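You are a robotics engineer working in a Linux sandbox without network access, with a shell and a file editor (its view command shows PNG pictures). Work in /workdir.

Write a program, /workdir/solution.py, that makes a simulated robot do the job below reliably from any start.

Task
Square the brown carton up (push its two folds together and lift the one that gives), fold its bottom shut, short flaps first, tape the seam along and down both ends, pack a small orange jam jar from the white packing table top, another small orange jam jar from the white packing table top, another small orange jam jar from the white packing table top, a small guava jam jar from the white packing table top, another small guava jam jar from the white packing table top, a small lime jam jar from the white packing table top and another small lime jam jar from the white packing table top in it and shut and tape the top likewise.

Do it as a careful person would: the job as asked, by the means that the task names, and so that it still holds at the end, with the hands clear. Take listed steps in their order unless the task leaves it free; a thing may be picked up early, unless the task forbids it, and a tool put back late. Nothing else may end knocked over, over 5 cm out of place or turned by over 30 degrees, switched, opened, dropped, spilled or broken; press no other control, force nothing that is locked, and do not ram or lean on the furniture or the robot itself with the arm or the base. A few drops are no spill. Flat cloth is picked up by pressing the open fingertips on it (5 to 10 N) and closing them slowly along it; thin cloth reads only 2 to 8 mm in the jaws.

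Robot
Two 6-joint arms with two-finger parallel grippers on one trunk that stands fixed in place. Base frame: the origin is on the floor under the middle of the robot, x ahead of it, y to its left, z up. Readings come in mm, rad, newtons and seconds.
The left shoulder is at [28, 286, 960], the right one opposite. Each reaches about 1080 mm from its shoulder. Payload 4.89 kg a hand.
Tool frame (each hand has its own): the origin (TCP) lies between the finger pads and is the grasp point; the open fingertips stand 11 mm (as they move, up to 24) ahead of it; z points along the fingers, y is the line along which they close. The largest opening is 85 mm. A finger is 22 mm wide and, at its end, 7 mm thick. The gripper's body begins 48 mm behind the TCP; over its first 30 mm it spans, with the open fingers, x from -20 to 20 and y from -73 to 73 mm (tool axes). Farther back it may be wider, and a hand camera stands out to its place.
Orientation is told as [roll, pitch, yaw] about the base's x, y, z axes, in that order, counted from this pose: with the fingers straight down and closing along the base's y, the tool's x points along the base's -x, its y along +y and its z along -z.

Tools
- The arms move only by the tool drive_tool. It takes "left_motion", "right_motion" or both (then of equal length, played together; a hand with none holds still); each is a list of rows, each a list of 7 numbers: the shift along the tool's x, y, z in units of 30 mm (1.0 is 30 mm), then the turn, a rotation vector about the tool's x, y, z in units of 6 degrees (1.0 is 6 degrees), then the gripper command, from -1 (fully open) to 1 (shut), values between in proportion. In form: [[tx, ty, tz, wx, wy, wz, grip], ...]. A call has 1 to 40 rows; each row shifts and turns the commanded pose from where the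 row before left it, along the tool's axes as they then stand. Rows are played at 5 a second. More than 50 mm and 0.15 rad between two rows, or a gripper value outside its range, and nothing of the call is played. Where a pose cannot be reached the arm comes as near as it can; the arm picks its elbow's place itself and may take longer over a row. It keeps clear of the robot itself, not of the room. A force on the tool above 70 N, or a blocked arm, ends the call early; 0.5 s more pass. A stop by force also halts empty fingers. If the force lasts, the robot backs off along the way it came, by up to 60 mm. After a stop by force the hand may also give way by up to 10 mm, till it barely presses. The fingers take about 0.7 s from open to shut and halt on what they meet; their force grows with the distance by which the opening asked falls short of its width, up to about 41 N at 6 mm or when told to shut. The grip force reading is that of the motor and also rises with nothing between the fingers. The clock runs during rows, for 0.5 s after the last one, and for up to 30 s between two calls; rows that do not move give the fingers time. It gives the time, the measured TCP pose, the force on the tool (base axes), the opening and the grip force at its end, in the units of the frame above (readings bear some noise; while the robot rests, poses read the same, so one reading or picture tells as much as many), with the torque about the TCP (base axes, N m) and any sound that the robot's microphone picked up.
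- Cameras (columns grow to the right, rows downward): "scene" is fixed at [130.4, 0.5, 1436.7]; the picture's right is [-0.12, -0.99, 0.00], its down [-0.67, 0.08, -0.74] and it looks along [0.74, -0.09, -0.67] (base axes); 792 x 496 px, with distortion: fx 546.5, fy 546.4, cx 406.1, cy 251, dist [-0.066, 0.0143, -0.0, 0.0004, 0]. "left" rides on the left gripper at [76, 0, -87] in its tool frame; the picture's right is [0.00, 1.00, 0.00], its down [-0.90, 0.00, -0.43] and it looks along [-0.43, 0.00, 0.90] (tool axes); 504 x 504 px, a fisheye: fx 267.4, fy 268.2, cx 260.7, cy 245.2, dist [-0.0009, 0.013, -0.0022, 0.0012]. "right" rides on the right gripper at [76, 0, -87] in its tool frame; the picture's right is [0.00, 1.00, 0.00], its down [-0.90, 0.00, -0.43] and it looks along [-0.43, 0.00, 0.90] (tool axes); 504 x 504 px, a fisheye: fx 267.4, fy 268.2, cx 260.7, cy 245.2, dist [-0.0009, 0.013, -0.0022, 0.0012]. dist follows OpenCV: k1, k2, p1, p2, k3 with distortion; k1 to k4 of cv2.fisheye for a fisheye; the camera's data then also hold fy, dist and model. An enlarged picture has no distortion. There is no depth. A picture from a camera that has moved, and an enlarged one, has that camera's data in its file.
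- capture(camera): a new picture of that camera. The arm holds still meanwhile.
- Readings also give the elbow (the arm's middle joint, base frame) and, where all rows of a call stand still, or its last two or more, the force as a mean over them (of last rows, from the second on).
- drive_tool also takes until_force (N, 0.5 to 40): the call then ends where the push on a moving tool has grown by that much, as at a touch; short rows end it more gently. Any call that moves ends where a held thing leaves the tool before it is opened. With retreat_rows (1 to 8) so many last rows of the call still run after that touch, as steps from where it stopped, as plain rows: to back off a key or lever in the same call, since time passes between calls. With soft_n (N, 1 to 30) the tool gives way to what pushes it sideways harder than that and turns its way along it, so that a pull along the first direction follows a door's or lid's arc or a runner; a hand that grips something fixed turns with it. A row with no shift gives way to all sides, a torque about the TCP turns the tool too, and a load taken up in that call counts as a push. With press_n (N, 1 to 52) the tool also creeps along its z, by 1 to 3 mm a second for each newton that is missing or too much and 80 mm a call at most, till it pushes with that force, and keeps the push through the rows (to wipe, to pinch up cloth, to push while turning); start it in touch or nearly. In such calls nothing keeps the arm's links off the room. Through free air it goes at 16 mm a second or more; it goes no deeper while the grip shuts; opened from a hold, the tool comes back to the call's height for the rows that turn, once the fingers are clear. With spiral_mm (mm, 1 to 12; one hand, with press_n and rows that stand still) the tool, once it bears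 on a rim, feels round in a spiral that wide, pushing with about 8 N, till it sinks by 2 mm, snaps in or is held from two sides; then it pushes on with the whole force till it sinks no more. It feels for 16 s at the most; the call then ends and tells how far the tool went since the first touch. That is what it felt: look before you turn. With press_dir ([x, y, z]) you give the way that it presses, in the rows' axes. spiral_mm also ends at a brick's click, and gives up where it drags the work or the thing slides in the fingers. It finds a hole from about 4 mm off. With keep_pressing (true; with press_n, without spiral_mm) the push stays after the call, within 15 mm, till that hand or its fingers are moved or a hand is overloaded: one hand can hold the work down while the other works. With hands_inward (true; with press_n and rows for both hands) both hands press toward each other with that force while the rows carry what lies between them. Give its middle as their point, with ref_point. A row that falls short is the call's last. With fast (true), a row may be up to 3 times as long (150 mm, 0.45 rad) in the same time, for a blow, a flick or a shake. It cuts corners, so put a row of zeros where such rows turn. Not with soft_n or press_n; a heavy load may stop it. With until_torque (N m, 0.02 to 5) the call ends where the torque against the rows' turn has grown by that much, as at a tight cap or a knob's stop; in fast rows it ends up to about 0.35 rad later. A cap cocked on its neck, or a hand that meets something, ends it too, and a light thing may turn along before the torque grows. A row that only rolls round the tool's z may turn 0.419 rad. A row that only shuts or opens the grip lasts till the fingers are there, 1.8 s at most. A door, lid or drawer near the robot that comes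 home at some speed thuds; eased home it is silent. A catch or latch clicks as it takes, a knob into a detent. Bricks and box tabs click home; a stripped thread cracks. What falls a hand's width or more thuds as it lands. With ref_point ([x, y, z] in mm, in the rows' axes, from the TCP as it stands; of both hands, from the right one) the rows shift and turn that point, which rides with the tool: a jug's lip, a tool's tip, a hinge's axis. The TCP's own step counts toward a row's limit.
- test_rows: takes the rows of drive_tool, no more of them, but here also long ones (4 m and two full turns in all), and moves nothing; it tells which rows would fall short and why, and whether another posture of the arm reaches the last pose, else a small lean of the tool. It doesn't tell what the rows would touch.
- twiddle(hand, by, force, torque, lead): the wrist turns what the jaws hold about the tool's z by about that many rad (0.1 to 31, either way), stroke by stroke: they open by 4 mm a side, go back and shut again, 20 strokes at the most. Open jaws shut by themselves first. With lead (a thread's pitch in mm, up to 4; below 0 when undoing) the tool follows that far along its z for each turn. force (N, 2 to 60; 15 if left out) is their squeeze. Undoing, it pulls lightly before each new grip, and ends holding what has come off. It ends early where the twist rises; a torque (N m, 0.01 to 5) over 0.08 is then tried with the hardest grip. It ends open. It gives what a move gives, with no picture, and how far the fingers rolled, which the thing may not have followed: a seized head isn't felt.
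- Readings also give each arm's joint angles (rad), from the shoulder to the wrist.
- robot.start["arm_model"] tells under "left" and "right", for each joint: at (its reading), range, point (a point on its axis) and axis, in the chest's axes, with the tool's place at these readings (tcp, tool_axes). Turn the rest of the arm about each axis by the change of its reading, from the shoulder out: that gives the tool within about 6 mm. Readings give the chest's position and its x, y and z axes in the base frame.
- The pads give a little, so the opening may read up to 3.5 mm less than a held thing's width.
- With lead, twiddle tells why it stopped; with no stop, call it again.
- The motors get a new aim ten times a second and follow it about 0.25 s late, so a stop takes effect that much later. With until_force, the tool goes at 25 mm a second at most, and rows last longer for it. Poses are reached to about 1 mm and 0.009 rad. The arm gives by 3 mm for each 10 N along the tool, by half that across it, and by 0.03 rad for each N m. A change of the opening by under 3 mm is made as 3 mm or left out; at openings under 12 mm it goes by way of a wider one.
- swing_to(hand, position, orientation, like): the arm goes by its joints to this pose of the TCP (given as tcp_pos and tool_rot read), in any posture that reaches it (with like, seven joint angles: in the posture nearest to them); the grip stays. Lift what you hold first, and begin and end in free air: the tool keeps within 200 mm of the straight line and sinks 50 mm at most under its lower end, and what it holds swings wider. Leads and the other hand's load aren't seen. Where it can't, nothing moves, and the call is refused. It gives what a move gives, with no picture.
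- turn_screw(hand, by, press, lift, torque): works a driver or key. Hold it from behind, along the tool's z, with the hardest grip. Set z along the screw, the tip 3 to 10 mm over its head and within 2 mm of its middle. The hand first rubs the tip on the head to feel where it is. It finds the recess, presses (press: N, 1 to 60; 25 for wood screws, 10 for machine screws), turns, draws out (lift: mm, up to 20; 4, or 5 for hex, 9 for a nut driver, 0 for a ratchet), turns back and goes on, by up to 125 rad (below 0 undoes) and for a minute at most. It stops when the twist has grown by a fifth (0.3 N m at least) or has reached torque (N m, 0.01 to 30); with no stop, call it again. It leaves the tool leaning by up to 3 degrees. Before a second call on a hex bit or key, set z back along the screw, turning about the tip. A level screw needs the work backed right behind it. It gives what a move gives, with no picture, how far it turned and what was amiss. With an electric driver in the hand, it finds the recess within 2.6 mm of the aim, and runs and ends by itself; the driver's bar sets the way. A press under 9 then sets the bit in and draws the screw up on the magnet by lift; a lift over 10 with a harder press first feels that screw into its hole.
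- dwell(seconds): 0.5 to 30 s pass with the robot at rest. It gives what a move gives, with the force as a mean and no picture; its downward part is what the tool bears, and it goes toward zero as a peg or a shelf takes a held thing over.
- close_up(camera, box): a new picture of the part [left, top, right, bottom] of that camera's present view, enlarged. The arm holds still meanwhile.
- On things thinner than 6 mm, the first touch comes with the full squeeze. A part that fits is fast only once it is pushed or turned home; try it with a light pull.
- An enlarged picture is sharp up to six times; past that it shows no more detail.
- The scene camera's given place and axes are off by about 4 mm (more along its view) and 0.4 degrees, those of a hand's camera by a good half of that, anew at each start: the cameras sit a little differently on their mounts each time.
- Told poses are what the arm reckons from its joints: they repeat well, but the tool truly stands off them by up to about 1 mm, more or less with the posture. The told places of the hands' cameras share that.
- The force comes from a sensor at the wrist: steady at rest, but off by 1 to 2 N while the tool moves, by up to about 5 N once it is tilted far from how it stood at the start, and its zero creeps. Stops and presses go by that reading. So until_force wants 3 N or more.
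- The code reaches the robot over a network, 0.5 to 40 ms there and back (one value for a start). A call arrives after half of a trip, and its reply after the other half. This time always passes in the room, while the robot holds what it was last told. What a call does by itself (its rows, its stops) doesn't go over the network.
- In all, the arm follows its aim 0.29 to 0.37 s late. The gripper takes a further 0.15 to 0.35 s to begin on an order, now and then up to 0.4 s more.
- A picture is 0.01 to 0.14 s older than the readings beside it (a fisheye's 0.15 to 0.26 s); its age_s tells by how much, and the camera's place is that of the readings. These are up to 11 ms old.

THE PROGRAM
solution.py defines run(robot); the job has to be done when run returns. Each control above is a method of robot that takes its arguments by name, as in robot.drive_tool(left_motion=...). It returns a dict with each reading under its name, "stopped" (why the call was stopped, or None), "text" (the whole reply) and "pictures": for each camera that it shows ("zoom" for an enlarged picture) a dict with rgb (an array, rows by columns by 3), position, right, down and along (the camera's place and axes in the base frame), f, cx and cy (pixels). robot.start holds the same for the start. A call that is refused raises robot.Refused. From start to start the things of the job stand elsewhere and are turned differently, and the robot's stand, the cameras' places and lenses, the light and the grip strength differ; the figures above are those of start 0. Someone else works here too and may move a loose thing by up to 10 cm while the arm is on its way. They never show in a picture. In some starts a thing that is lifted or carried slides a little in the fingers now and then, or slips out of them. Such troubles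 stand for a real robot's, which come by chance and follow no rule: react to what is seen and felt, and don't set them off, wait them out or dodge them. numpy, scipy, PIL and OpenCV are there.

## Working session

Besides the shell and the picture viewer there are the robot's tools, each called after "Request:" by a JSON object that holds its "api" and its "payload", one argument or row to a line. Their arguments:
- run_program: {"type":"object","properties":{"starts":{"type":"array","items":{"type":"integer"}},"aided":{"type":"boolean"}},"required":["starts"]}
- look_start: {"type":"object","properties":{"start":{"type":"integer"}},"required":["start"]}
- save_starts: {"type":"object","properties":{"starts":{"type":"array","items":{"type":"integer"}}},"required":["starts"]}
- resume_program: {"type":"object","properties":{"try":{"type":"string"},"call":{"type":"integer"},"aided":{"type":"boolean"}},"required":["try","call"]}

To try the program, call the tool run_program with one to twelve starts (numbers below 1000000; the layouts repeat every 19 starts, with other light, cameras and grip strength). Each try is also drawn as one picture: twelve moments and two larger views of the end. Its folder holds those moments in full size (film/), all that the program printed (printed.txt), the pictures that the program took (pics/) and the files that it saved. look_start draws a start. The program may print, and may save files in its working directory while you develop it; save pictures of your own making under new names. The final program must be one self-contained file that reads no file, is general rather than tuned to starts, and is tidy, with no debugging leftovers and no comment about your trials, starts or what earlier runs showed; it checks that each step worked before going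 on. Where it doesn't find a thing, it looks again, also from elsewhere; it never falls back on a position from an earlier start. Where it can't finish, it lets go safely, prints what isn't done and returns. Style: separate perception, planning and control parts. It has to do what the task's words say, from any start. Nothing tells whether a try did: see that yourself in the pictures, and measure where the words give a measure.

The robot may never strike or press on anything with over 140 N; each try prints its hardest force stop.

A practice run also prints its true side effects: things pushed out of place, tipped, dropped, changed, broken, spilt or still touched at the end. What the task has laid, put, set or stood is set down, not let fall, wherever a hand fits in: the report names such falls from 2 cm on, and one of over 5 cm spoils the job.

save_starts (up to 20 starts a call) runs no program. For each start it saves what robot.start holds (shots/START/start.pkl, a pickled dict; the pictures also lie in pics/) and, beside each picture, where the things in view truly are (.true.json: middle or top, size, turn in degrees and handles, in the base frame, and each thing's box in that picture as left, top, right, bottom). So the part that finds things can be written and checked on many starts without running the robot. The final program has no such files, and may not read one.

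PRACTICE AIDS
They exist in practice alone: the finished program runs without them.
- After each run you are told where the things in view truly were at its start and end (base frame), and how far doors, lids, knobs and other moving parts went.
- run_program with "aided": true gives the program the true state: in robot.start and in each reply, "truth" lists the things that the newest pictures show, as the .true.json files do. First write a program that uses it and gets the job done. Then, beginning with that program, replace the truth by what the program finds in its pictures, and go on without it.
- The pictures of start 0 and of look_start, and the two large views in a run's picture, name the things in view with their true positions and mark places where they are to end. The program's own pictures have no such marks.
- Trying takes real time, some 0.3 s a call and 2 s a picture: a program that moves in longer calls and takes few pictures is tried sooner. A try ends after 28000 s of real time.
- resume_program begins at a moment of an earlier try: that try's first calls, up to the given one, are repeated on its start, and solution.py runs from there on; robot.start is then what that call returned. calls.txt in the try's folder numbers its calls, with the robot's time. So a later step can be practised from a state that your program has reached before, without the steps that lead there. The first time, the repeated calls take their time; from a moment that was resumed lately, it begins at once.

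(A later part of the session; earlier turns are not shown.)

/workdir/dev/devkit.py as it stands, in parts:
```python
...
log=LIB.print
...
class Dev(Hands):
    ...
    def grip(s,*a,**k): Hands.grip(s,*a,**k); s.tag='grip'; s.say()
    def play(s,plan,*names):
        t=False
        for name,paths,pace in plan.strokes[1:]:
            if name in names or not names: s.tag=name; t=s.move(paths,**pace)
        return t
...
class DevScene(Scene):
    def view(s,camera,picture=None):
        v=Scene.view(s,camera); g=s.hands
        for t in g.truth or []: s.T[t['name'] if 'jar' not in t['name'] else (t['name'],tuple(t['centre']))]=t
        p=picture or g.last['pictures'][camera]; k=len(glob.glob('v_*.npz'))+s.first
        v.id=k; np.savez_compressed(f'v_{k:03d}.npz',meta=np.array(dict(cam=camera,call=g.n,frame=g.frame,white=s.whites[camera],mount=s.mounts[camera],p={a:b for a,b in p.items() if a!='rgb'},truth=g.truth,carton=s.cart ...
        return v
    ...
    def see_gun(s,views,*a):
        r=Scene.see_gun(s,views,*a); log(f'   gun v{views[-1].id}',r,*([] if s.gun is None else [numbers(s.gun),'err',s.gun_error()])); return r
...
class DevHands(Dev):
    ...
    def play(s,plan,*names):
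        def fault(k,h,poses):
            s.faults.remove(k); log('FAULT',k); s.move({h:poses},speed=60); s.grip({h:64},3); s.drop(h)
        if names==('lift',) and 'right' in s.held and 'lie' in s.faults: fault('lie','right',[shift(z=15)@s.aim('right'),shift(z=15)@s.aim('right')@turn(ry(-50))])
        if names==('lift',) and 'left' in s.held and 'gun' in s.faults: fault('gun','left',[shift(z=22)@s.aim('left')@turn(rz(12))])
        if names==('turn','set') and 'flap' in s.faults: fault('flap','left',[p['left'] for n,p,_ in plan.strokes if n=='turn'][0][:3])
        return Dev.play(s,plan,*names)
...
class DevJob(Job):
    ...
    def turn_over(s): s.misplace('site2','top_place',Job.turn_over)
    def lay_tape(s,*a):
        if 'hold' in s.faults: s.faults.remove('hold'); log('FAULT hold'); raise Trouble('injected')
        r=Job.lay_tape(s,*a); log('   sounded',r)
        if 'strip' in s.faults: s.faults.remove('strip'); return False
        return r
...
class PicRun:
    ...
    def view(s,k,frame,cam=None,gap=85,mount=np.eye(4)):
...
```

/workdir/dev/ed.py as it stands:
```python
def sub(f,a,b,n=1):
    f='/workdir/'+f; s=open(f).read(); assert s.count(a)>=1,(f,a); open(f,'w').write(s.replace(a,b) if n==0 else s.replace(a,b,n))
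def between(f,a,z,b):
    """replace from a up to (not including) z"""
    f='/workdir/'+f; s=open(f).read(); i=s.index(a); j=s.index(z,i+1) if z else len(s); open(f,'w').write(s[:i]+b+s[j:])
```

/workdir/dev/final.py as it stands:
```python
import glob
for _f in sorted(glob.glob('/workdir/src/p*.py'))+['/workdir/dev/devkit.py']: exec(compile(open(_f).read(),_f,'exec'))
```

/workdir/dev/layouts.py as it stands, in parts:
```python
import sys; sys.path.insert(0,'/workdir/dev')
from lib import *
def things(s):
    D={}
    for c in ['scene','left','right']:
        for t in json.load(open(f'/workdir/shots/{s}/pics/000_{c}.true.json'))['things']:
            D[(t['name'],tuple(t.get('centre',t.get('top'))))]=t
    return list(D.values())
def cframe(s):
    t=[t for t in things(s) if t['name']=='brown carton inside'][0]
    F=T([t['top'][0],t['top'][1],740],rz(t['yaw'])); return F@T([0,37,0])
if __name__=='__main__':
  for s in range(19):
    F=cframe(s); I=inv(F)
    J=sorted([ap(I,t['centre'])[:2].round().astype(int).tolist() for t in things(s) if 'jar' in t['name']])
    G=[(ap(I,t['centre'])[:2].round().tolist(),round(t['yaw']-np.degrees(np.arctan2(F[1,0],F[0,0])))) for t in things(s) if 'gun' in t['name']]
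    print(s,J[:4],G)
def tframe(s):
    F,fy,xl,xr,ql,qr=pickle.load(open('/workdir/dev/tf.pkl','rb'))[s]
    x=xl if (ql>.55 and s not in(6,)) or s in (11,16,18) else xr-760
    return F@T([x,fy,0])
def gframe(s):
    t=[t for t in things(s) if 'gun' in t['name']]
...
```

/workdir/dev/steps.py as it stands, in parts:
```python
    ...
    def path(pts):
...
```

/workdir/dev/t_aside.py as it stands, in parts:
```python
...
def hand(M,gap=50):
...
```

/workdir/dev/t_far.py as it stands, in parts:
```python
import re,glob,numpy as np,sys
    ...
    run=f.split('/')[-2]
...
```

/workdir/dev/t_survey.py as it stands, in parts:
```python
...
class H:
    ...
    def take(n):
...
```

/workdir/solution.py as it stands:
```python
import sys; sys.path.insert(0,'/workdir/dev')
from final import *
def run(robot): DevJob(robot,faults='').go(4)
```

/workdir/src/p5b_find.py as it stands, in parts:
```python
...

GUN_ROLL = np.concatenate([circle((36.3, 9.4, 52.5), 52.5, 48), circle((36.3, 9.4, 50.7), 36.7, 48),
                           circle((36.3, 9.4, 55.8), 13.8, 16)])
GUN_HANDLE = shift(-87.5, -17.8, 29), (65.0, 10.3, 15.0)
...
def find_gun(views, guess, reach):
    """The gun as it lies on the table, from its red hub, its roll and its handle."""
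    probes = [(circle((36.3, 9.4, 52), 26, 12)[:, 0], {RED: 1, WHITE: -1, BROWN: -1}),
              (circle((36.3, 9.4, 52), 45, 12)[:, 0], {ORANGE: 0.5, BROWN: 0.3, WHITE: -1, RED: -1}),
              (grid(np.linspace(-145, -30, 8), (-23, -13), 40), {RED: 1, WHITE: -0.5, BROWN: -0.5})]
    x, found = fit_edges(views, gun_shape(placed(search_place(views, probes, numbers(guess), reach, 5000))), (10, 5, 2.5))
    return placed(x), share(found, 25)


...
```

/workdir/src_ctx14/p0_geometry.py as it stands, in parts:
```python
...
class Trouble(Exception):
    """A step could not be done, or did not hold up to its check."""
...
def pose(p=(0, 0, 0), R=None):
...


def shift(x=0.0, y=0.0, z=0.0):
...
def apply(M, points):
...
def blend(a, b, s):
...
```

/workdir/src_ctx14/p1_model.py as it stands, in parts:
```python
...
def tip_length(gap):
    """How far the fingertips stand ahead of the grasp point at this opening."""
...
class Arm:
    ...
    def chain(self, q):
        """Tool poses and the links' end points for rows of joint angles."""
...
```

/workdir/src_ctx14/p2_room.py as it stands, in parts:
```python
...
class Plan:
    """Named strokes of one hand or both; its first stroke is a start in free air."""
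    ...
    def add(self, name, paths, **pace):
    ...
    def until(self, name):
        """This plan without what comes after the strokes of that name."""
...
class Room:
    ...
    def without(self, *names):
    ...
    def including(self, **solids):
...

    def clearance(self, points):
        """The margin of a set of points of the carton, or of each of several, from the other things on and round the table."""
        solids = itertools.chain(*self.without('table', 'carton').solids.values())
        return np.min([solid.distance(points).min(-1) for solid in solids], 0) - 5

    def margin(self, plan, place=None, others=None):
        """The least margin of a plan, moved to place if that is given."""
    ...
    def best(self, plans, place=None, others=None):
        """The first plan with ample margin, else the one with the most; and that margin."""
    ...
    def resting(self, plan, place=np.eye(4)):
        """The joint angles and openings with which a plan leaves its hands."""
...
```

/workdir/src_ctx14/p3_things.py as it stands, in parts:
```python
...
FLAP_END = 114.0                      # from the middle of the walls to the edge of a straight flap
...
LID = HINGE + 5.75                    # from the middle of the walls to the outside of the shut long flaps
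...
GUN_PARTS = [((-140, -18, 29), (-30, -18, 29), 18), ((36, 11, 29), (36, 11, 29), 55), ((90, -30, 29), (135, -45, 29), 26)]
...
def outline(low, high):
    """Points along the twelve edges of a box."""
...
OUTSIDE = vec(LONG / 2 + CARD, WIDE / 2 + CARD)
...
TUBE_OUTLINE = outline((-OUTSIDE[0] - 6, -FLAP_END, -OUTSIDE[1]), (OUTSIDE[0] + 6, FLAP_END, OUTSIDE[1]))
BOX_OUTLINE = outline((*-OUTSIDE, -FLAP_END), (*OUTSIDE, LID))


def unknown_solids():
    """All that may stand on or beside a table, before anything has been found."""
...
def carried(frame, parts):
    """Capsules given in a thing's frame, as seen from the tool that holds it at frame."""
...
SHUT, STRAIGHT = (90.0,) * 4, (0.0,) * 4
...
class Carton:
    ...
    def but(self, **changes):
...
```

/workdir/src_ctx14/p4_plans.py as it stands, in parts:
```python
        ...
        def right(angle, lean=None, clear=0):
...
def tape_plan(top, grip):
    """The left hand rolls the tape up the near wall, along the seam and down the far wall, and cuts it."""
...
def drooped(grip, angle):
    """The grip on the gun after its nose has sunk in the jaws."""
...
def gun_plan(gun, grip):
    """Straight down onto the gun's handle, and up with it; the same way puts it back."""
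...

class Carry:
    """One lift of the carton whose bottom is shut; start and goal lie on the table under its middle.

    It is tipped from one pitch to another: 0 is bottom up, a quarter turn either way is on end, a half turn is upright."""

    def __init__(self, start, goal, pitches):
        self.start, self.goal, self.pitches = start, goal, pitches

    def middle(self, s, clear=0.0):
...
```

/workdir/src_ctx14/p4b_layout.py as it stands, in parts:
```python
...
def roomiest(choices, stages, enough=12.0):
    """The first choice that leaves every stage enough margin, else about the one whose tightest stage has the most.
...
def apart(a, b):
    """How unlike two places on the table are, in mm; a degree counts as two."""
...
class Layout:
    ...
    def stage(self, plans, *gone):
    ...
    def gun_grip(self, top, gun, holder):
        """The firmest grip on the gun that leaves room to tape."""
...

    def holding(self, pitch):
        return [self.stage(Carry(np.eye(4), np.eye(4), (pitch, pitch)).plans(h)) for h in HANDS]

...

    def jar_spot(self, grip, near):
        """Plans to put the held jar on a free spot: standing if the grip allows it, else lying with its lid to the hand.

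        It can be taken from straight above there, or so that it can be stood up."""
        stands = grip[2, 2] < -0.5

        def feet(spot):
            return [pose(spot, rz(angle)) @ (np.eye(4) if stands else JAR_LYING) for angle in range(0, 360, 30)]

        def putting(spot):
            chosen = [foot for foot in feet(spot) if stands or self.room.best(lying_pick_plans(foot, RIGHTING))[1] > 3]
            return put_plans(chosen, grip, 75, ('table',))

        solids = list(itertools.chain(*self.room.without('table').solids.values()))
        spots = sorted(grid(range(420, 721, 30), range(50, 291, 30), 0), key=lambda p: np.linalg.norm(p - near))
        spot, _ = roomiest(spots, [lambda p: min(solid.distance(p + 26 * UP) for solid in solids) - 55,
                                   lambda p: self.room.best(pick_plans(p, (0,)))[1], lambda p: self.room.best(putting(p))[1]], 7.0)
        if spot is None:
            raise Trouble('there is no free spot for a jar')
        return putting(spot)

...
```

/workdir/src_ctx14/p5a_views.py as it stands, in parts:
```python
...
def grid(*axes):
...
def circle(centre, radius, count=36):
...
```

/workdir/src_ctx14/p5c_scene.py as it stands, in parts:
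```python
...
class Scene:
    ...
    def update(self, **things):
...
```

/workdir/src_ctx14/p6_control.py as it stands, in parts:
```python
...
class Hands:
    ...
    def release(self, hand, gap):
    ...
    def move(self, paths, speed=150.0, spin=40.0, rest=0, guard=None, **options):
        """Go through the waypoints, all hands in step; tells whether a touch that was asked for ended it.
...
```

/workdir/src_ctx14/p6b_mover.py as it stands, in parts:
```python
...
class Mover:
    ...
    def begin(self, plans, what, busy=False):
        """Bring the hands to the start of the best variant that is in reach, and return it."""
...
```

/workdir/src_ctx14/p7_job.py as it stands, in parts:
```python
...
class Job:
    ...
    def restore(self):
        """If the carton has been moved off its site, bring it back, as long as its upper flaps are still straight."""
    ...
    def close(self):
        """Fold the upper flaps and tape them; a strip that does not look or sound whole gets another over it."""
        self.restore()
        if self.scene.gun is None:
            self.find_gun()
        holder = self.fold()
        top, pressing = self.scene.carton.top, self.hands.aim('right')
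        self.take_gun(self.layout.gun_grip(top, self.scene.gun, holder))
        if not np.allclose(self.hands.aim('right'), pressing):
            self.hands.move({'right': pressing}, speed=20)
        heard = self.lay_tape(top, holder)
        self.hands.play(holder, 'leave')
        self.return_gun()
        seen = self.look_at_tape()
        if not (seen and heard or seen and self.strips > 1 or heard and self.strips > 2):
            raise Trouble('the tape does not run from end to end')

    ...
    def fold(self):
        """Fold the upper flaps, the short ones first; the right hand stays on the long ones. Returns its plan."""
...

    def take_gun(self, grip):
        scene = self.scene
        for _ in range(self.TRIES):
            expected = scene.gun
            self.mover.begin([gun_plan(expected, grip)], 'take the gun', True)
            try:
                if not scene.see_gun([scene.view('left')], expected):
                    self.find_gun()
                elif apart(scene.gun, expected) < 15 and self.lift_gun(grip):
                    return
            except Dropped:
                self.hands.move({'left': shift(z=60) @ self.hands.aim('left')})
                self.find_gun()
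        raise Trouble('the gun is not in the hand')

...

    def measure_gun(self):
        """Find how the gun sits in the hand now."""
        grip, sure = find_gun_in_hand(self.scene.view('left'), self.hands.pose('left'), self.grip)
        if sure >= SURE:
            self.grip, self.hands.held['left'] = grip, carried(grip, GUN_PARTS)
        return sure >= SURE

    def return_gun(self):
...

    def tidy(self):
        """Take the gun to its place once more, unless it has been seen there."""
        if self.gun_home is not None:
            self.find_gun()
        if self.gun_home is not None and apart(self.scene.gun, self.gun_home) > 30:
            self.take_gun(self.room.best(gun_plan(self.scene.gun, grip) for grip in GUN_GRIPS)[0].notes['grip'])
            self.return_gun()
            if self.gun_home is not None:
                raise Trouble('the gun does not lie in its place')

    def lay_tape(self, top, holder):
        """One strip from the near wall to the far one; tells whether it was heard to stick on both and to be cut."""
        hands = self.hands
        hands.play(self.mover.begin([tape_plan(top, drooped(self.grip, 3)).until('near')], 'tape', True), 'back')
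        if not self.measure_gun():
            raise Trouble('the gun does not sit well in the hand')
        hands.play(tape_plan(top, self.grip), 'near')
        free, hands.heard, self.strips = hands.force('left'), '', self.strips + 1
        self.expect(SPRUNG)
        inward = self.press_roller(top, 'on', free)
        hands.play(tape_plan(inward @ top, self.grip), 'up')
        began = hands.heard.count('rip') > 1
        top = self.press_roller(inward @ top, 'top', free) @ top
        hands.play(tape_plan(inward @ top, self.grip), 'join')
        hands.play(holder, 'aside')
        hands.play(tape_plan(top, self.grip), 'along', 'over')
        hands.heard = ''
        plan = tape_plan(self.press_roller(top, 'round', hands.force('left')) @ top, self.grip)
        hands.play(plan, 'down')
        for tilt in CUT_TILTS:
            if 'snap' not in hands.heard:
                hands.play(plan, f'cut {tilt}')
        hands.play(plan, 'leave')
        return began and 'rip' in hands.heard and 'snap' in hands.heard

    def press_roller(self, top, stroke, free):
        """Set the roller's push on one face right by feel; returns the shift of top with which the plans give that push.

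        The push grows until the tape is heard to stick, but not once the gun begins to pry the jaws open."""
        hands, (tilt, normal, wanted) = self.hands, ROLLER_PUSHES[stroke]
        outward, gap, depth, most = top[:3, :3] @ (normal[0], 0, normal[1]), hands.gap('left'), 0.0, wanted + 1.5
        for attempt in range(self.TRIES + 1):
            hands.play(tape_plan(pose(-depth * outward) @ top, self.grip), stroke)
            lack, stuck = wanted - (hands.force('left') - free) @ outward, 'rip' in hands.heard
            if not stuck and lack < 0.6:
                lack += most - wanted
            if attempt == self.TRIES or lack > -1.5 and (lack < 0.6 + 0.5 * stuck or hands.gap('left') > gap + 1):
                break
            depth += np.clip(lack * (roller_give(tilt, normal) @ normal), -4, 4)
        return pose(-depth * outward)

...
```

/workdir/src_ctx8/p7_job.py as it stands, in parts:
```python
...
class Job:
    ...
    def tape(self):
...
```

```bash
cd /workdir && export OMP_NUM_THREADS=1 OPENBLAS_NUM_THREADS=1 && cat dev/ed.py && grep -n "GUN_GRIPS\|drooped\|tape_plans\|gun_grip\|gun_plan\|\.taping" src/*.py dev/dry.py dev/devkit.py
```

```text
def sub(f,a,b,n=1):
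    f='/workdir/'+f; s=open(f).read(); assert s.count(a)>=1,(f,a); open(f,'w').write(s.replace(a,b) if n==0 else s.replace(a,b,n))
def between(f,a,z,b):
    """replace from a up to (not including) z"""
    f='/workdir/'+f; s=open(f).read(); i=s.index(a); j=s.index(z,i+1) if z else len(s); open(f,'w').write(s[:i]+b+s[j:])
src/p3_things.py:21:GUN_GRIPS = [pose((-45, -17.8, 33), ry(-tilt) @ DOWN @ rz(180)) for tilt in (35, 20)]       # the firmer one first
src/p4_plans.py:260:def drooped(grip, angle):
src/p4_plans.py:265:def tape_plans(top, grip):
src/p4_plans.py:267:    return [tape_plan(top, drooped(grip, angle)) for angle in (0, 7)]
src/p4_plans.py:270:def gun_plan(gun, grip):
src/p4b_layout.py:72:        tapings = [(gun_plan(gun, grip), tape_plans(carton.top, grip)) for grip in GUN_GRIPS]
src/p4b_layout.py:86:            return min(first, second, max(self.taping(beside, holder, *taping, place) for taping in tapings))
src/p4b_layout.py:100:    def gun_grip(self, top, gun, holder):
src/p4b_layout.py:102:        return max(GUN_GRIPS, key=lambda grip: min(6, self.taping(self.room, holder, gun_plan(gun, grip), tape_plans(top, grip))))
src/p7_job.py:205:        self.take_gun(self.layout.gun_grip(top, self.scene.gun, holder))
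src/p7_job.py:273:            self.mover.begin([gun_plan(expected, grip)], 'take the gun', True)
src/p7_job.py:286:        hands, scene, plan = self.hands, self.scene, gun_plan(self.scene.gun, grip)
src/p7_job.py:321:            self.take_gun(self.room.best(gun_plan(self.scene.gun, grip) for grip in GUN_GRIPS)[0].notes['grip'])
src/p7_job.py:329:        hands.play(self.mover.begin([tape_plan(top, drooped(self.grip, 3)).until('near')], 'tape', True), 'back')
```

```bash
cd /workdir && export OMP_NUM_THREADS=1 OPENBLAS_NUM_THREADS=1 && python - <<'E'
import sys; sys.path.insert(0,'dev')
from ed import *
# one grip
sub('src/p3_things.py','''GUN_GRIPS = [pose((-45, -17.8, 33), ry(-tilt) @ DOWN @ rz(180)) for tilt in (35, 20)]       # the firmer one first
GUN_ROLLER, ROLLER_RADIUS = vec(141.5, -50.4, 29), 12.0
''','''GUN_GRIP = pose((-45, -17.8, 33), ry(-35) @ DOWN @ rz(180))       # aslant, so that more of the pads lies on the handle
GUN_ROLLER, ROLLER_RADIUS = vec(141.5, -50.4, 29), 12.0
GUN_HUB = vec(36.3, 9.4, 50.7)        # the middle of the roll's face
''')
sub('src/p3_things.py','''BOX_OUTLINE = outline((*-OUTSIDE, -FLAP_END), (*OUTSIDE, LID))
''','''BOX_OUTLINE = outline((*-OUTSIDE, -FLAP_END), (*OUTSIDE, LID))
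GUN_OUTLINE = np.vstack([[GUN_HUB + 52 * rz(angle)[0] for angle in range(0, 360, 20)],
                         outline((-152, -28, 14), (-30, -8, 44)), outline((95, -62, 5), (153, -25, 52))])
''')
between('src/p4_plans.py','def drooped(','class Carry:','''def gun_plan(gun):
    """Straight down onto the gun's handle, and up with it."""
    at = gun @ GUN_GRIP
    plan = Plan({'left': 55}, ('gun',)).add('start', {'left': at @ shift(z=-90)})
    plan.add('reach', {'left': at @ shift(z=-50)}).add('reach', {'left': at}, until_force=8)
    return plan.add('lift', {'left': shift(z=110) @ at}, speed=100)


def drag_plans(gun, goal):
    """The left hand pinches the hub of the roll and drags the gun along the table."""
    for lean, spin in itertools.product((0, 12, -12, 24, -24), range(0, 360, 30)):
        tips = pose(GUN_HUB + 4 * abs(sin(lean)) * UP, rz(spin) @ ry(lean)) @ pose((-7 * np.sign(lean), 0, tip_length(30)), DOWN)
        plan = Plan({'left': 44}, ('gun',)).add('start', {'left': gun @ tips @ shift(z=-80)})
        plan.add('reach', {'left': gun @ tips @ shift(z=-15)}, guard=8).add('reach', {'left': gun @ tips}, speed=15)
        plan.add('drag', {'left': [blend(gun, goal, s) @ tips for s in np.linspace(0.2, 1, 5)]}, speed=50, spin=20)
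        yield plan.add('leave', {'left': goal @ tips @ shift(z=-80)})


''')
sub('src/p2_room.py','''    def clearance(self, points):
        """The margin of a set of points of the carton, or of each of several, from the other things on and round the table."""
        solids = itertools.chain(*self.without('table', 'carton').solids.values())
''','''    def clearance(self, points, thing='carton'):
        """The margin of a set of points of a thing, or of each of several, from the other things on and round the table."""
        solids = itertools.chain(*self.without('table', thing).solids.values())
''')
between('src/p4b_layout.py','        tapings = [(gun_plan','    def holding(','''        pick, tape = gun_plan(gun), tape_plan(carton.top, GUN_GRIP)
        bare, hold, join = room.without(*room.solids), right[0].until('hold'), tape.until('join')

        def past_holder(place):
            return bare.margin(join, place, room.resting(hold, place))

        def in_turns(place):
            press, first = room.best(left, place, room.resting(room.best(short, place)[0].until('bridge'), place))
            holder, second = room.best(right, place, room.resting(press.until('press'), place))
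            on, aside = (room.resting(holder.until(name), place) for name in ('hold', 'aside'))
            beside = room.including(carton=carton.but(place=place, upper=SHUT).solids())
            return min(first, second, beside.margin(pick, others=on) + 3, bare.margin(join, place, on), bare.margin(tape, place, aside))

        return [lambda place: self.room.clearance(apply(place, BOX_OUTLINE + (0, 0, FLAP_END))) - 5,
                self.stage([tape], 'gun', *gone), past_holder, *[self.stage(plans, *gone) for plans in (right, left, short)], in_turns]

''')
sub('src/p4b_layout.py','''    def jar_spot(self''','''    def dragging(self, gun):
        """Plans to drag the gun a short way, to where the hand has room at its handle."""
        def free(goal):
            return self.room.clearance(np.vstack([apply(blend(gun, goal, s), GUN_OUTLINE) for s in (0.15, 0.3, 0.5, 0.75, 1)]), 'gun') + 17

        hub = apply(gun, GUN_HUB)
        goals = [pose(hub + (u, v, 0), rz(a)) @ shift(*-hub) @ gun for u, v, a in grid(*[range(-120, 121, 30)] * 2, range(-90, 91, 15))]
        goal, _ = roomiest(sorted(goals, key=lambda goal: apart(gun, goal)),
                           [lambda goal: apply(goal, GUN_HUB)[:2].min() - 50, free, lambda goal: self.room.margin(gun_plan(goal)),
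                            lambda goal: self.room.best(drag_plans(gun, goal))[1]], 4.0)
        if goal is None:
            raise Trouble('there is no room to drag the gun')
        return goal

    def jar_spot(self''')
sub('src/p4b_layout.py','''    def dragging(self, gun):
        """Plans to drag the gun a short way, to where the hand has room at its handle."""''','''    def gun_spot(self, gun):
        """The nearest place to which the gun can be dragged so that the hand has room at its handle."""''')
sub('src/p5b_find.py','''GUN_ROLL = np.concatenate([circle((36.3, 9.4, 52.5), 52.5, 48), circle((36.3, 9.4, 50.7), 36.7, 48),
                           circle((36.3, 9.4, 55.8), 13.8, 16)])''','''GUN_ROLL = np.concatenate([circle(GUN_HUB + 1.8 * UP, 52.5, 48), circle(GUN_HUB, 36.7, 48), circle(GUN_HUB + 5.1 * UP, 13.8, 16)])''')
sub('src/p5b_find.py','circle((36.3, 9.4, 52), ','circle(GUN_HUB, ',0)
# job
sub('src/p7_job.py','''        self.restore()
        if self.scene.gun is None:
            self.find_gun()
        holder = self.fold()
        top, pressing = self.scene.carton.top, self.hands.aim('right')
        self.take_gun(self.layout.gun_grip(top, self.scene.gun, holder))
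''','''        self.tidy()
        self.restore()
        holder = self.fold()
        top, pressing = self.scene.carton.top, self.hands.aim('right')
        self.take_gun(busy=True)
''')
between('src/p7_job.py','    def take_gun(','    def measure_gun(','''    def take_gun(self, busy=False):
        scene = self.scene
        for _ in range(self.TRIES):
            expected = scene.gun
            self.mover.begin([gun_plan(expected)], 'take the gun', busy)
            try:
                if not scene.see_gun([scene.view('left')], expected):
                    self.find_gun()
                elif apart(scene.gun, expected) < 15 and self.lift_gun():
                    return
            except Dropped:
                self.hands.move({'left': shift(z=60) @ self.hands.aim('left')})
                self.find_gun()
        raise Trouble('the gun is not in the hand')

    def lift_gun(self):
        """Tells whether it is in the hand."""
        hands, scene, plan = self.hands, self.scene, gun_plan(self.scene.gun)
        hands.move(plan.start)
        if not hands.play(plan, 'reach') and hands.take('left', (19, 26), carried(GUN_GRIP, GUN_PARTS)):
            self.gun_home, self.grip = scene.gun if self.gun_home is None else self.gun_home, GUN_GRIP
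            scene.update(gun=None)
            hands.play(plan, 'lift')
            return True
        hands.release('left', 55)
        hands.move(plan.start)
        return False

    def drag_gun(self, goal):
        hands = self.hands
        plan = self.mover.begin(drag_plans(self.scene.gun, goal), 'drag the gun')
        hands.play(plan, 'reach')
        hands.grip({'left': 0}, 2)
        try:
            hands.play(plan, 'drag')
        finally:
            hands.release('left', 44)
        hands.play(plan, 'leave')
        self.scene.update(gun=goal)
        self.find_gun()

''')
between('src/p7_job.py','    def tidy(','    def lay_tape(','''    def tidy(self):
        """Bring the gun to its place, unless it has been seen there."""
        if self.gun_home is not None:
            self.find_gun()
        if self.gun_home is not None and apart(self.scene.gun, self.gun_home) > 30:
            if self.room.margin(gun_plan(self.scene.gun)) < 0:
                self.drag_gun(self.layout.gun_spot(self.scene.gun))
            self.take_gun()
            self.return_gun()
            if self.gun_home is not None:
                raise Trouble('the gun does not lie in its place')

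''')
sub('src/p7_job.py',"tape_plan(top, drooped(self.grip, 3)).until('near')","tape_plan(top, self.grip).until('near')")
sub('src/p7_job.py','''        The push grows until the tape is heard to stick, but not once the gun begins to pry the jaws open."""''','''        Once the tape is heard to stick, the push is not made so hard that the gun pries the jaws open."""''')
sub('src/p7_job.py',"(lack < 0.6 + 0.5 * stuck or hands.gap('left') > gap + 1):","(lack < 0.6 + 0.5 * stuck or stuck and hands.gap('left') > gap + 1):")
# dev fault: put the gun against the carton's wall before closing
sub('dev/devkit.py','''    def lay_tape(s,*a):''','''    def close(s):
        if 'wall' in s.faults:
            s.faults.remove('wall'); s.gun_home=s.scene.gun; c=s.scene.carton.place; s.find_gun()
            s.drag_gun(c@pose((20,OUTSIDE[1]+42.5+5,0))); log('FAULT wall')
        return Job.close(s)
    def lay_tape(s,*a):''')
E
./dr "8 13 16 18 1 10" "0 3 7 12 17 15 9"
```

```text
8: (280,221,112) (280,236,126) DONE robot 637s cpu 31s ends [0.49, 0.3, 0.48, 0.3] 
13: (267,233,108) (268,245,127) DONE robot 613s cpu 30s ends [0.41, 0.3, 0.48, 0.3] | tight ['tape: 2 other -10@1:w3/upper'] 
16: (280,266,110) (280,269,126) DONE robot 623s cpu 37s 4:16s ends [0.49, 0.3, 0.48, 0.3] | tight ['take the gun: 0 l carton 0'] 
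18: (280,220,120) (275,214,130) DONE robot 649s cpu 35s 4:15s ends [0.3, 0.3, 0.48, 0.3] 
1: (310,129,95) (310,129,95) DONE robot 592s cpu 15s ends [0.48, 0.48, 0.48, 0.48] 
10: (430,118,105) (310,123,115) DONE robot 664s cpu 27s ends [0.48, 0.48, 0.48, 0.48] 
0: (340,108,85) (340,109,95) DONE robot 677s cpu 19s ends [0.49, 0.48, 0.48, 0.48] 
3: (400,108,85) (310,128,95) DONE robot 694s cpu 21s ends [0.3, 0.48, 0.48, 0.48] 
7: (370,109,95) (310,129,95) DONE robot 669s cpu 19s ends [0.48, 0.48, 0.48, 0.48] | tight ['square the carton: 1 l gun 1'] 
12: (340,138,105) (280,138,105) DONE robot 665s cpu 21s ends [0.48, 0.48, 0.48, 0.48] 
17: (400,108,85) (310,108,95) DONE robot 684s cpu 22s ends [0.49, 0.48, 0.48, 0.48] 
15: (430,138,105) (340,143,115) DONE robot 617s cpu 24s ends [0.48, 0.48, 0.48, 0.48] 
9: (400,138,105) (340,138,105) DONE robot 624s cpu 22s ends [0.48, 0.48, 0.48, 0.48] | tight ['carry the carton: 3 l self 3'] 
```

```bash
cd /workdir && F=wall ./go 4
```

```text
(no output)
```

Request:
{"api": "run_program", "payload": {
  "starts": [70,65,73,64],
  "aided": true
}}

```text
start 70: the program ran to its end; ended at 359 s after 174 calls; force stops 0; side effects: none; picture: runs/059_start70/film.png
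truly, at the start (base frame, mm): brown carton middle [390.0, -285.0, 742.0], turned -90.0 degrees; small orange jam jar middle [278.0, -593.0, 766.0], turned -101.0 degrees; brown carton inside top [353.0, -285.0, 813.0], turned -90.0 degrees; small orange jam jar middle [317.0, -668.0, 766.0], turned -90.0 degrees; small orange jam jar middle [356.0, -593.0, 766.0], turned -79.0 degrees; small guava jam jar middle [395.0, -668.0, 766.0], turned -101.0 degrees; small guava jam jar middle [434.0, -593.0, 766.0], turned -90.0 degrees; small lime jam jar middle [512.0, -593.0, 766.0], turned -101.0 degrees; small lime jam jar middle [473.0, -668.0, 766.0], turned -79.0 degrees; ice pop mould middle [400.0, -887.0, 942.0], turned -93.0 degrees; ice pop mould middle [400.0, -955.0, 942.0], turned -88.0 degrees; ice pop mould middle [400.0, -819.0, 942.0], turned -86.0 degrees; ice pop mould middle [485.0, -921.0, 942.0], turned -83.0 degrees; ice pop mould middle [485.0, -853.0, 942.0], turned -96.0 degrees; red tape gun middle [414.0, -83.0, 769.0], turned 5.0 degrees; ice pop stand middle [440.0, -1125.0, 921.0], turned -90.0 degrees
truly, at the end (base frame, mm): brown carton middle [496.0, -338.0, 854.0], turned 29.0 degrees; small orange jam jar middle [278.0, -593.0, 766.0], turned -101.0 degrees; brown carton inside top [461.0, -275.0, 891.0], turned 29.0 degrees; small orange jam jar middle [317.0, -668.0, 766.0], turned -90.0 degrees; small orange jam jar middle [356.0, -593.0, 766.0], turned -79.0 degrees; small guava jam jar middle [395.0, -668.0, 766.0], turned -101.0 degrees; small guava jam jar middle [434.0, -593.0, 766.0], turned -90.0 degrees; small lime jam jar middle [512.0, -593.0, 766.0], turned -101.0 degrees; small lime jam jar middle [473.0,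 -668.0, 766.0], turned -79.0 degrees; brown carton left bottom flap middle [398.0, -310.0, 893.0], turned to 89.9 degrees (shut 90.0, open 0.0); brown carton right bottom flap middle [523.0, -242.0, 893.0], turned to 90.0 degrees (shut 90.0, open 0.0); brown carton back bottom flap middle [442.0, -245.0, 897.0], turned to 90.3 degrees (shut 90.0, open 0.0); brown carton right wall middle [554.0, -224.0, 854.0], turned to 90.9 degrees (shut 90.0, open 0.0); brown carton left wall middle [367.0, -328.0, 854.0], turned to 90.9 degrees (shut 90.0, open 0.0); brown carton front bottom flap middle [479.0, -307.0, 897.0], turned to 90.2 degrees (shut 90.0, open 0.0); brown carton back wall middle [424.0, -214.0, 854.0], turned to 89.1 degrees (shut 90.0, open 0.0)
truly, parts that move: brown carton back top flap turns from 90 (shut) to 0 (open) degrees: 0 at the start, 0 to 2.6 on the way, 1.3 at the end; brown carton right top flap turns from 90 (shut) to 0 (open) degrees: -0 at the start, -0 to -0 on the way, -0 at the end; brown carton back wall turns from 90 (shut) to 0 (open) degrees: 178 at the start, 45 to 178 on the way, 89.1 at the end; brown carton right wall turns from 90 (shut) to 0 (open) degrees: 2 at the start, 2 to 91 on the way, 90.9 at the end; brown carton front top flap turns from 90 (shut) to 0 (open) degrees: 0 at the start, 0 to 0 on the way, 0 at the end; brown carton back bottom flap turns from 90 (shut) to 0 (open) degrees: 0 at the start, 0 to 91 on the way, 90.3 at the end; brown carton left top flap turns from 90 (shut) to 0 (open) degrees: 0 at the start, 0 to 0 on the way, 0 at the end; brown carton left bottom flap turns from 90 (shut) to 0 (open) degrees: 0 at the start, -1 to 103 on the way, 89.9 at the end

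start 65: the program ran to its end; ended at 364 s after 173 calls; force stops 0; side effects: none; picture: runs/059_start65/film.png
truly, at the start (base frame, mm): brown carton middle [390.0, -235.0, 742.0], turned -90.0 degrees; small orange jam jar middle [278.0, -543.0, 766.0], turned -101.0 degrees; brown carton inside top [353.0, -235.0, 813.0], turned -90.0 degrees; small orange jam jar middle [317.0, -618.0, 766.0], turned -90.0 degrees; small orange jam jar middle [356.0, -543.0, 766.0], turned -79.0 degrees; small guava jam jar middle [434.0, -543.0, 766.0], turned -90.0 degrees; small guava jam jar middle [395.0, -618.0, 766.0], turned -101.0 degrees; small lime jam jar middle [512.0, -543.0, 766.0], turned -101.0 degrees; small lime jam jar middle [473.0, -618.0, 766.0], turned -79.0 degrees; ice pop mould middle [400.0, -769.0, 942.0], turned -86.0 degrees; ice pop mould middle [485.0, -803.0, 942.0], turned -96.0 degrees; ice pop mould middle [400.0, -837.0, 942.0], turned -93.0 degrees; red tape gun middle [414.0, -33.0, 769.0], turned 5.0 degrees; ice pop mould middle [485.0, -871.0, 942.0], turned -83.0 degrees; ice pop mould middle [400.0, -905.0, 942.0], turned -88.0 degrees; brown carton right top flap middle [465.0, -410.0, 744.0], turned to -0.0 degrees (shut 90.0, open 0.0)
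truly, at the end (base frame, mm): brown carton middle [461.0, -286.0, 854.0], turned 21.0 degrees; small orange jam jar middle [278.0, -543.0, 766.0], turned -101.0 degrees; brown carton inside top [435.0, -219.0, 891.0], turned 21.0 degrees; small orange jam jar middle [317.0, -618.0, 766.0], turned -90.0 degrees; small orange jam jar middle [356.0, -543.0, 766.0], turned -79.0 degrees; small guava jam jar middle [434.0, -543.0, 766.0], turned -90.0 degrees; small guava jam jar middle [395.0, -618.0, 766.0], turned -101.0 degrees; small lime jam jar middle [512.0, -543.0, 766.0], turned -101.0 degrees; small lime jam jar middle [473.0, -618.0, 766.0], turned -79.0 degrees; brown carton left bottom flap middle [366.0, -244.0, 893.0], turned to 90.0 degrees (shut 90.0, open 0.0); brown carton right bottom flap middle [500.0, -195.0, 893.0], turned to 90.0 degrees (shut 90.0, open 0.0); brown carton back bottom flap middle [418.0, -187.0, 897.0], turned to 90.3 degrees (shut 90.0, open 0.0); brown carton right wall middle [533.0, -181.0, 854.0], turned to 91.6 degrees (shut 90.0, open 0.0); brown carton left wall middle [334.0, -258.0, 854.0], turned to 91.6 degrees (shut 90.0, open 0.0); brown carton front bottom flap middle [448.0, -252.0, 897.0], turned to 90.3 degrees (shut 90.0, open 0.0); brown carton back wall middle [405.0, -153.0, 854.0], turned to 88.4 degrees (shut 90.0, open 0.0)
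truly, parts that move: brown carton right top flap turns from 90 (shut) to 0 (open) degrees: -0 at the start, -0 to -0 on the way, -0 at the end; brown carton back top flap turns from 90 (shut) to 0 (open) degrees: 0 at the start, 0 to 2.7 on the way, 1.1 at the end; brown carton back wall turns from 90 (shut) to 0 (open) degrees: 178 at the start, 45 to 178 on the way, 88.4 at the end; brown carton right wall turns from 90 (shut) to 0 (open) degrees: 2 at the start, 2 to 135 on the way, 91.6 at the end; brown carton left bottom flap turns from 90 (shut) to 0 (open) degrees: 0 at the start, -2.9 to 103.4 on the way, 90 at the end; brown carton left wall turns from 90 (shut) to 0 (open) degrees: 2 at the start, 2 to 135 on the way, 91.6 at the end; brown carton front bottom flap turns from 90 (shut) to 0 (open) degrees: 0 at the start, 0 to 90.3 on the way, 90.3 at the end; brown carton left top flap turns from 90 (shut) to 0 (open) degrees: 0 at the start, 0 to 0 on the way, 0 at the end

start 73: the program ran to its end; ended at 347 s after 172 calls; force stops 0; side effects: none; picture: runs/059_start73/film.png
truly, at the start (base frame, mm): brown carton middle [462.0, -244.0, 742.0], turned -99.0 degrees; small orange jam jar middle [406.0, -520.0, 766.0], turned -75.0 degrees; brown carton inside top [426.0, -238.0, 813.0], turned -99.0 degrees; small orange jam jar middle [322.0, -505.0, 766.0], turned -94.0 degrees; small orange jam jar middle [324.0, -619.0, 766.0], turned -74.0 degrees; small guava jam jar middle [492.0, -521.0, 766.0], turned -81.0 degrees; small guava jam jar middle [408.0, -627.0, 766.0], turned -122.0 degrees; small lime jam jar middle [521.0, -613.0, 766.0], turned -78.0 degrees; small lime jam jar middle [557.0, -541.0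, 766.0], turned -95.0 degrees; ice pop mould middle [450.0, -905.0, 942.0], turned -88.0 degrees; ice pop mould middle [450.0, -837.0, 942.0], turned -93.0 degrees; ice pop mould middle [450.0, -769.0, 942.0], turned -86.0 degrees; ice pop mould middle [535.0, -871.0, 942.0], turned -83.0 degrees; ice pop mould middle [535.0, -803.0, 942.0], turned -96.0 degrees; ice pop stand middle [490.0, -1075.0, 921.0], turned -90.0 degrees; red tape gun middle [478.0, -30.0, 769.0], turned 6.0 degrees
truly, at the end (base frame, mm): brown carton middle [501.0, -279.0, 854.0], turned 31.0 degrees; small orange jam jar middle [406.0, -520.0, 766.0], turned -75.0 degrees; brown carton inside top [464.0, -217.0, 891.0], turned 31.0 degrees; small orange jam jar middle [322.0, -505.0, 766.0], turned -94.0 degrees; small orange jam jar middle [324.0, -619.0, 766.0], turned -74.0 degrees; small guava jam jar middle [492.0, -521.0, 766.0], turned -81.0 degrees; small guava jam jar middle [408.0, -627.0, 766.0], turned -122.0 degrees; small lime jam jar middle [521.0, -613.0, 766.0], turned -78.0 degrees; small lime jam jar middle [557.0, -541.0, 766.0], turned -95.0 degrees; brown carton left bottom flap middle [399.0, -254.0, 893.0], turned to 90.0 degrees (shut 90.0, open 0.0); brown carton right bottom flap middle [523.0, -184.0, 893.0], turned to 90.0 degrees (shut 90.0, open 0.0); brown carton back bottom flap middle [440.0, -189.0, 897.0], turned to 90.3 degrees (shut 90.0, open 0.0); brown carton right wall middle [553.0, -164.0, 854.0], turned to 92.5 degrees (shut 90.0, open 0.0); brown carton left wall middle [369.0, -273.0, 854.0], turned to 92.5 degrees (shut 90.0, open 0.0); brown carton front bottom flap middle [482.0, -248.0, 897.0], turned to 90.3 degrees (shut 90.0, open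 0.0); brown carton back wall middle [422.0, -159.0, 854.0], turned to 87.5 degrees (shut 90.0, open 0.0)
truly, parts that move: brown carton back top flap turns from 90 (shut) to 0 (open) degrees: 0 at the start, 0 to 3.3 on the way, 1.8 at the end; brown carton back wall turns from 90 (shut) to 0 (open) degrees: 178 at the start, 45 to 178 on the way, 87.5 at the end; brown carton right wall turns from 90 (shut) to 0 (open) degrees: 2 at the start, 2 to 92.6 on the way, 92.5 at the end; brown carton back bottom flap turns from 90 (shut) to 0 (open) degrees: 0 at the start, -0.7 to 90.7 on the way, 90.3 at the end; brown carton front top flap turns from 90 (shut) to 0 (open) degrees: 0 at the start, -0.1 to 0 on the way, 0 at the end; brown carton left bottom flap turns from 90 (shut) to 0 (open) degrees: 0 at the start, -2.7 to 104.2 on the way, 90 at the end; brown carton front bottom flap turns from 90 (shut) to 0 (open) degrees: 0 at the start, -0.7 to 90.3 on the way, 90.3 at the end; brown carton left wall turns from 90 (shut) to 0 (open) degrees: 2 at the start, 2 to 135 on the way, 92.5 at the end

start 64: the program ran to its end; ended at 348 s after 182 calls; force stops 0; side effects: none; picture: runs/059_start64/film.png
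truly, at the start (base frame, mm): brown carton middle [636.0, 291.0, 742.0], turned -57.0 degrees; small orange jam jar middle [693.0, -36.0, 766.0], turned -81.0 degrees; brown carton inside top [606.0, 270.0, 813.0], turned -57.0 degrees; small orange jam jar middle [774.0, -90.0, 766.0], turned -75.0 degrees; small orange jam jar middle [749.0, 41.0, 766.0], turned -35.0 degrees; small guava jam jar middle [859.0, -32.0, 766.0], turned -60.0 degrees; small guava jam jar middle [826.0, 72.0, 766.0], turned -39.0 degrees; small lime jam jar middle [905.0, 134.0, 766.0], turned -55.0 degrees; small lime jam jar middle [913.0, 20.0, 766.0], turned -10.0 degrees; brown carton left top flap middle [680.0, 361.0, 748.0], turned to 0.0 degrees (shut 90.0, open 0.0); brown carton left wall middle [617.0, 320.0, 748.0], turned to 2.0 degrees (shut 90.0, open 0.0); brown carton front top flap middle [702.0, 334.0, 742.0], turned to 0.0 degrees (shut 90.0, open 0.0); red tape gun middle [451.0, 400.0, 769.0], turned 51.0 degrees; brown carton left bottom flap middle [555.0, 279.0, 748.0], turned to 0.0 degrees (shut 90.0, open 0.0); carton leaflet middle [895.0, 360.0, 873.0], turned -47.0 degrees; brown carton front bottom flap middle [571.0, 247.0, 742.0], turned to 0.0 degrees (shut 90.0, open 0.0)
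truly, at the end (base frame, mm): brown carton middle [649.0, 108.0, 854.0], turned 50.0 degrees; small orange jam jar middle [693.0, -36.0, 766.0], turned -81.0 degrees; brown carton inside top [594.0, 154.0, 891.0], turned 50.0 degrees; small orange jam jar middle [774.0, -90.0, 766.0], turned -75.0 degrees; small orange jam jar middle [749.0, 41.0, 766.0], turned -35.0 degrees; small guava jam jar middle [859.0, -32.0, 766.0], turned -60.0 degrees; small guava jam jar middle [826.0, 72.0, 766.0], turned -39.0 degrees; small lime jam jar middle [905.0, 134.0, 766.0], turned -55.0 degrees; small lime jam jar middle [913.0, 20.0, 766.0], turned -10.0 degrees; brown carton right bottom flap middle [638.0, 205.0, 893.0], turned to 89.9 degrees (shut 90.0, open 0.0); brown carton left bottom flap middle [545.0, 97.0, 893.0], turned to 89.9 degrees (shut 90.0, open 0.0); brown carton right wall middle [660.0, 234.0, 854.0], turned to 92.6 degrees (shut 90.0, open 0.0); brown carton left wall middle [524.0, 69.0, 854.0], turned to 92.6 degrees (shut 90.0, open 0.0); brown carton front bottom flap middle [622.0, 131.0, 897.0], turned to 90.2 degrees (shut 90.0, open 0.0); brown carton back bottom flap middle [562.0, 172.0, 897.0], turned to 90.3 degrees (shut 90.0, open 0.0); brown carton back wall middle [534.0, 195.0, 854.0], turned to 87.4 degrees (shut 90.0, open 0.0)
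truly, parts that move: brown carton left top flap turns from 90 (shut) to 0 (open) degrees: 0 at the start, 0 to 0 on the way, 0 at the end; brown carton left wall turns from 90 (shut) to 0 (open) degrees: 2 at the start, 2 to 135 on the way, 92.6 at the end; brown carton front top flap turns from 90 (shut) to 0 (open) degrees: 0 at the start, 0 to 0.1 on the way, -0 at the end; brown carton left bottom flap turns from 90 (shut) to 0 (open) degrees: 0 at the start, -2.3 to 104.2 on the way, 89.9 at the end; brown carton front bottom flap turns from 90 (shut) to 0 (open) degrees: 0 at the start, 0 to 90.2 on the way, 90.2 at the end; brown carton back top flap turns from 90 (shut) to 0 (open) degrees: 0 at the start, 0 to 1.4 on the way, 1.4 at the end; brown carton back bottom flap turns from 90 (shut) to 0 (open) degrees: 0 at the start, 0 to 90.9 on the way, 90.3 at the end; brown carton back wall turns from 90 (shut) to 0 (open) degrees: 178 at the start, 45 to 178 on the way, 87.4 at the end
```

```bash
cd /workdir && python dev/t_far.py 059 | cut -c1-120; for s in 70 65 73 64; do echo "--- $s"; grep -E '^(RETRY|TROUBLE|CRASH|FAULT|==)|tape v|sounded|gun in hand|gun v|plan (drag|take the gun|tape)| drag ' runs/059_start$s/log.txt | cut -c1-150; done
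```

```text
059_start64 grip 35+2.1 r4.1R d4.1R c4.1S
059_start65 grip 35+-0.9 r6.3R d7.6R c7.6*S
059_start70 grip 35+5.9 r4.9*R d4.5*R c5.3*S
059_start73 grip 35+3.4 r6.4R d6.4R c6.7S
--- 70
== 0 find the things @call 0 t=0
== 1 square the carton up @call 18 t=51
== 2 stand the carton bottom up @call 50 t=115
== 3 fold the bottom shut and tape it @call 65 t=156
   gun v23 True [ 98.5 201.8  95.2] err [-0.4  0.  -0. ]
   plan drag the gun l carton 21
[73] drag L 138,232,80 f-4,2,7 g28 
   gun v24 True [166.8 203.7 118.6] err [-0.9  0.1  0.3]
FAULT wall
   gun v25 True [165.8 205.  118.6] err [0.7 0.4 0.4]
   plan drag the gun l carton 22
[85] drag L 79,204,80 f3,2,6 g28 
   gun v26 True [109.4 176.9 118.7] err [-0.1  0.3  0.4]
   plan take the gun l table 7
   gun v27 True [106.5 178.4 118.7] err [2.5 2.1 0.4]
   gun in hand True [-0.7 -0.2  3.1] [-0.4 11.2 -0.3]
   gun v29 True [ 98.4 206.6  94.8] err [2.6 1.8 0.5]
   plan take the gun l table 7
   gun v35 True [ 99.7 205.5  94.1] err [ 1.4  0.6 -0.2]
   plan tape l self 79
   gun in hand True [-1.3 -0.4  2.4] [-0.1  5.9 -0.3]
   sounded True
   gun in hand True [-1.9  0.2  1.6] [-0.1  4.3  0.1]
   gun v38 True [ 98.8 209.8  93.9] err [ 2.7  1.5 -0.3]
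   tape v42 True 51 53 58 54 54 62 62 62 59 61 65 65 64 68 63 62 65 38 44 40 46 43 43
== END 4 @call 173
--- 65
== 0 find the things @call 0 t=0
== 1 square the carton up @call 18 t=63
== 2 stand the carton bottom up @call 51 t=127
== 3 fold the bottom shut and tape it @call 66 t=165
   gun v23 True [ 98.6 202.1  94.9] err [ 0.6  0.3 -0.2]
   plan drag the gun l carton 21
[74] drag L 133,225,80 f-4,4,9 g28 
   gun v24 True [157.7 195.4 110.3] err [ 1.9 -0.3  0.3]
FAULT wall
   gun v25 True [157.7 195.6 110.3] err [ 2.1 -0.4  0.3]
   plan drag the gun l carton 21
[86] drag L 75,197,80 f3,2,7 g28 
   gun v26 True [101.2 168.  110.4] err [2.7 0.  0.4]
   plan take the gun l table 7
   gun v27 True [100.1 170.8 110.4] err [5.7 0.  0.4]
   gun in hand True [ 2.9 -0.5  6.4] [-0.  -1.1 -0.4]
   gun v29 True [ 97.1 207.6  95.1] err [5.2 0.5 0.1]
   plan take the gun l table 7
   gun v35 True [ 97.7 206.4  95.2] err [4.  0.  0.2]
   plan tape l table 89
   gun in hand True [ 1.2 -0.9  5. ] [-0.1 -0.9 -0.6]
   sounded True
   gun in hand True [-1.7 -0.   1.2] [0.6 2.2 0.4]
   gun v38 True [ 95.2 211.3  96.1] err [2.9 0.5 0. ]
   tape v42 True 43 43 45 63 58 63 65 73 71 73 74 72 78 72 69 69 66 41 49 48 41 44 37
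== END 4 @call 172
--- 73
== 0 find the things @call 0 t=0
== 1 square the carton up @call 18 t=54
== 2 stand the carton bottom up @call 51 t=120
== 3 fold the bottom shut and tape it @call 66 t=154
   gun v23 True [ 96.2 217.2  95.9] err [-0.1  0.4 -0.1]
   plan drag the gun l carton 21
[74] drag L 134,177,80 f-2,1,6 g28 
   gun v24 True [163.3 150.8 120. ] err [ 0.9  0.9 -0. ]
FAULT wall
   gun v25 True [163.5 151.1 120.1] err [1.1 0.6 0.1]
   plan drag the gun l carton 21
[86] drag L 76,148,80 f3,1,9 g28 
   gun v26 True [107.3 122.6 119.9] err [ 1.2 -0.3 -0.1]
   plan take the gun l table 7
   gun v27 True [105.1 124.6 120.1] err [3.9 0.5 0.1]
   gun in hand True [ 2.9 -0.3  5.9] [ 0.1 -1.  -0.2]
   gun v29 True [ 94.9 216.9  95.8] err [-1.3  1.8 -0.2]
   plan take the gun l table 7
   gun v35 True [ 94.7 220.1  95.8] err None
   plan tape l table 89
   gun in hand True [-5.  -0.4 -0.1] [-0.1  3.4 -0.3]
   sounded True
   gun in hand True [-0.3  0.1  2.2] [0.1 1.5 0.2]
   gun v38 True [ 94.9 225.2  96. ] err [1.9 1.5 0. ]
   tape v42 True 48 55 56 59 60 62 62 64 67 66 70 70 70 67 68 63 64 49 51 51 35 36 35
== END 4 @call 171
--- 64
== 0 find the things @call 0 t=0
== 1 square the carton up @call 18 t=47
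== 2 stand the carton bottom up @call 62 t=123
== 3 fold the bottom shut and tape it @call 76 t=152
   gun v28 True [100.5 190.5  96.4] err [1.2 1.7 0.2]
   plan drag the gun l carton 21
[84] drag L 229,156,80 f-3,4,10 g28 
   gun v29 True [246.4 118.2  94.8] err [ 0.3  0.3 -0.4]
FAULT wall
   gun v30 True [245.8 118.3  94.9] err [ 0.4  1.  -0.3]
   plan drag the gun l carton 20
[96] drag L 172,157,80 f5,-1,11 g28 
   gun v31 True [189.7 119.7  94.5] err [ 1.2 -0.2 -0.7]
   plan take the gun l carton 3
   gun v32 True [187.8 121.7  95.2] err [ 3.4  1.4 -0. ]
   gun in hand True [2.3 0.2 5.1] [-0.2 -0.3 -0.1]
   gun v34 True [ 99.2 194.8  95.7] err [2.7 2.9 0.5]
   plan take the gun l table 7
   gun v40 True [ 99.8 195.5  95.8] err [3.4 2.2 0.6]
   plan tape l table 90
   gun in hand True [ 1.4 -0.1  2.7] [-0.7  2.1 -0.4]
   sounded True
   gun in hand True [-3.1  0.2  1.6] [-0.1  7.1  0.3]
   gun v43 True [ 97.3 201.5  95.6] err [3.8 3.2 0.4]
   tape v47 True 77 73 74 74 75 75 75 76 76 76 75 76 75 76 74 73 78 52 49 49 18 18 16
== END 4 @call 181
```

```bash
cd /workdir && ./build && python dev/unused.py | grep -v "unused local"; cp -r src src_r060
```

```text
2758 solution.py
unused: ['run']
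duplicate top-level: []
undefined top self
long lines: [(233, 134), (371, 131), (833, 133), (954, 133), (1029, 132), (1071, 136), (1074, 135), (1112, 131), (1173, 139), (1176, 136), (1200, 131), (1318, 133), (1634, 131), (2587, 131)]
```

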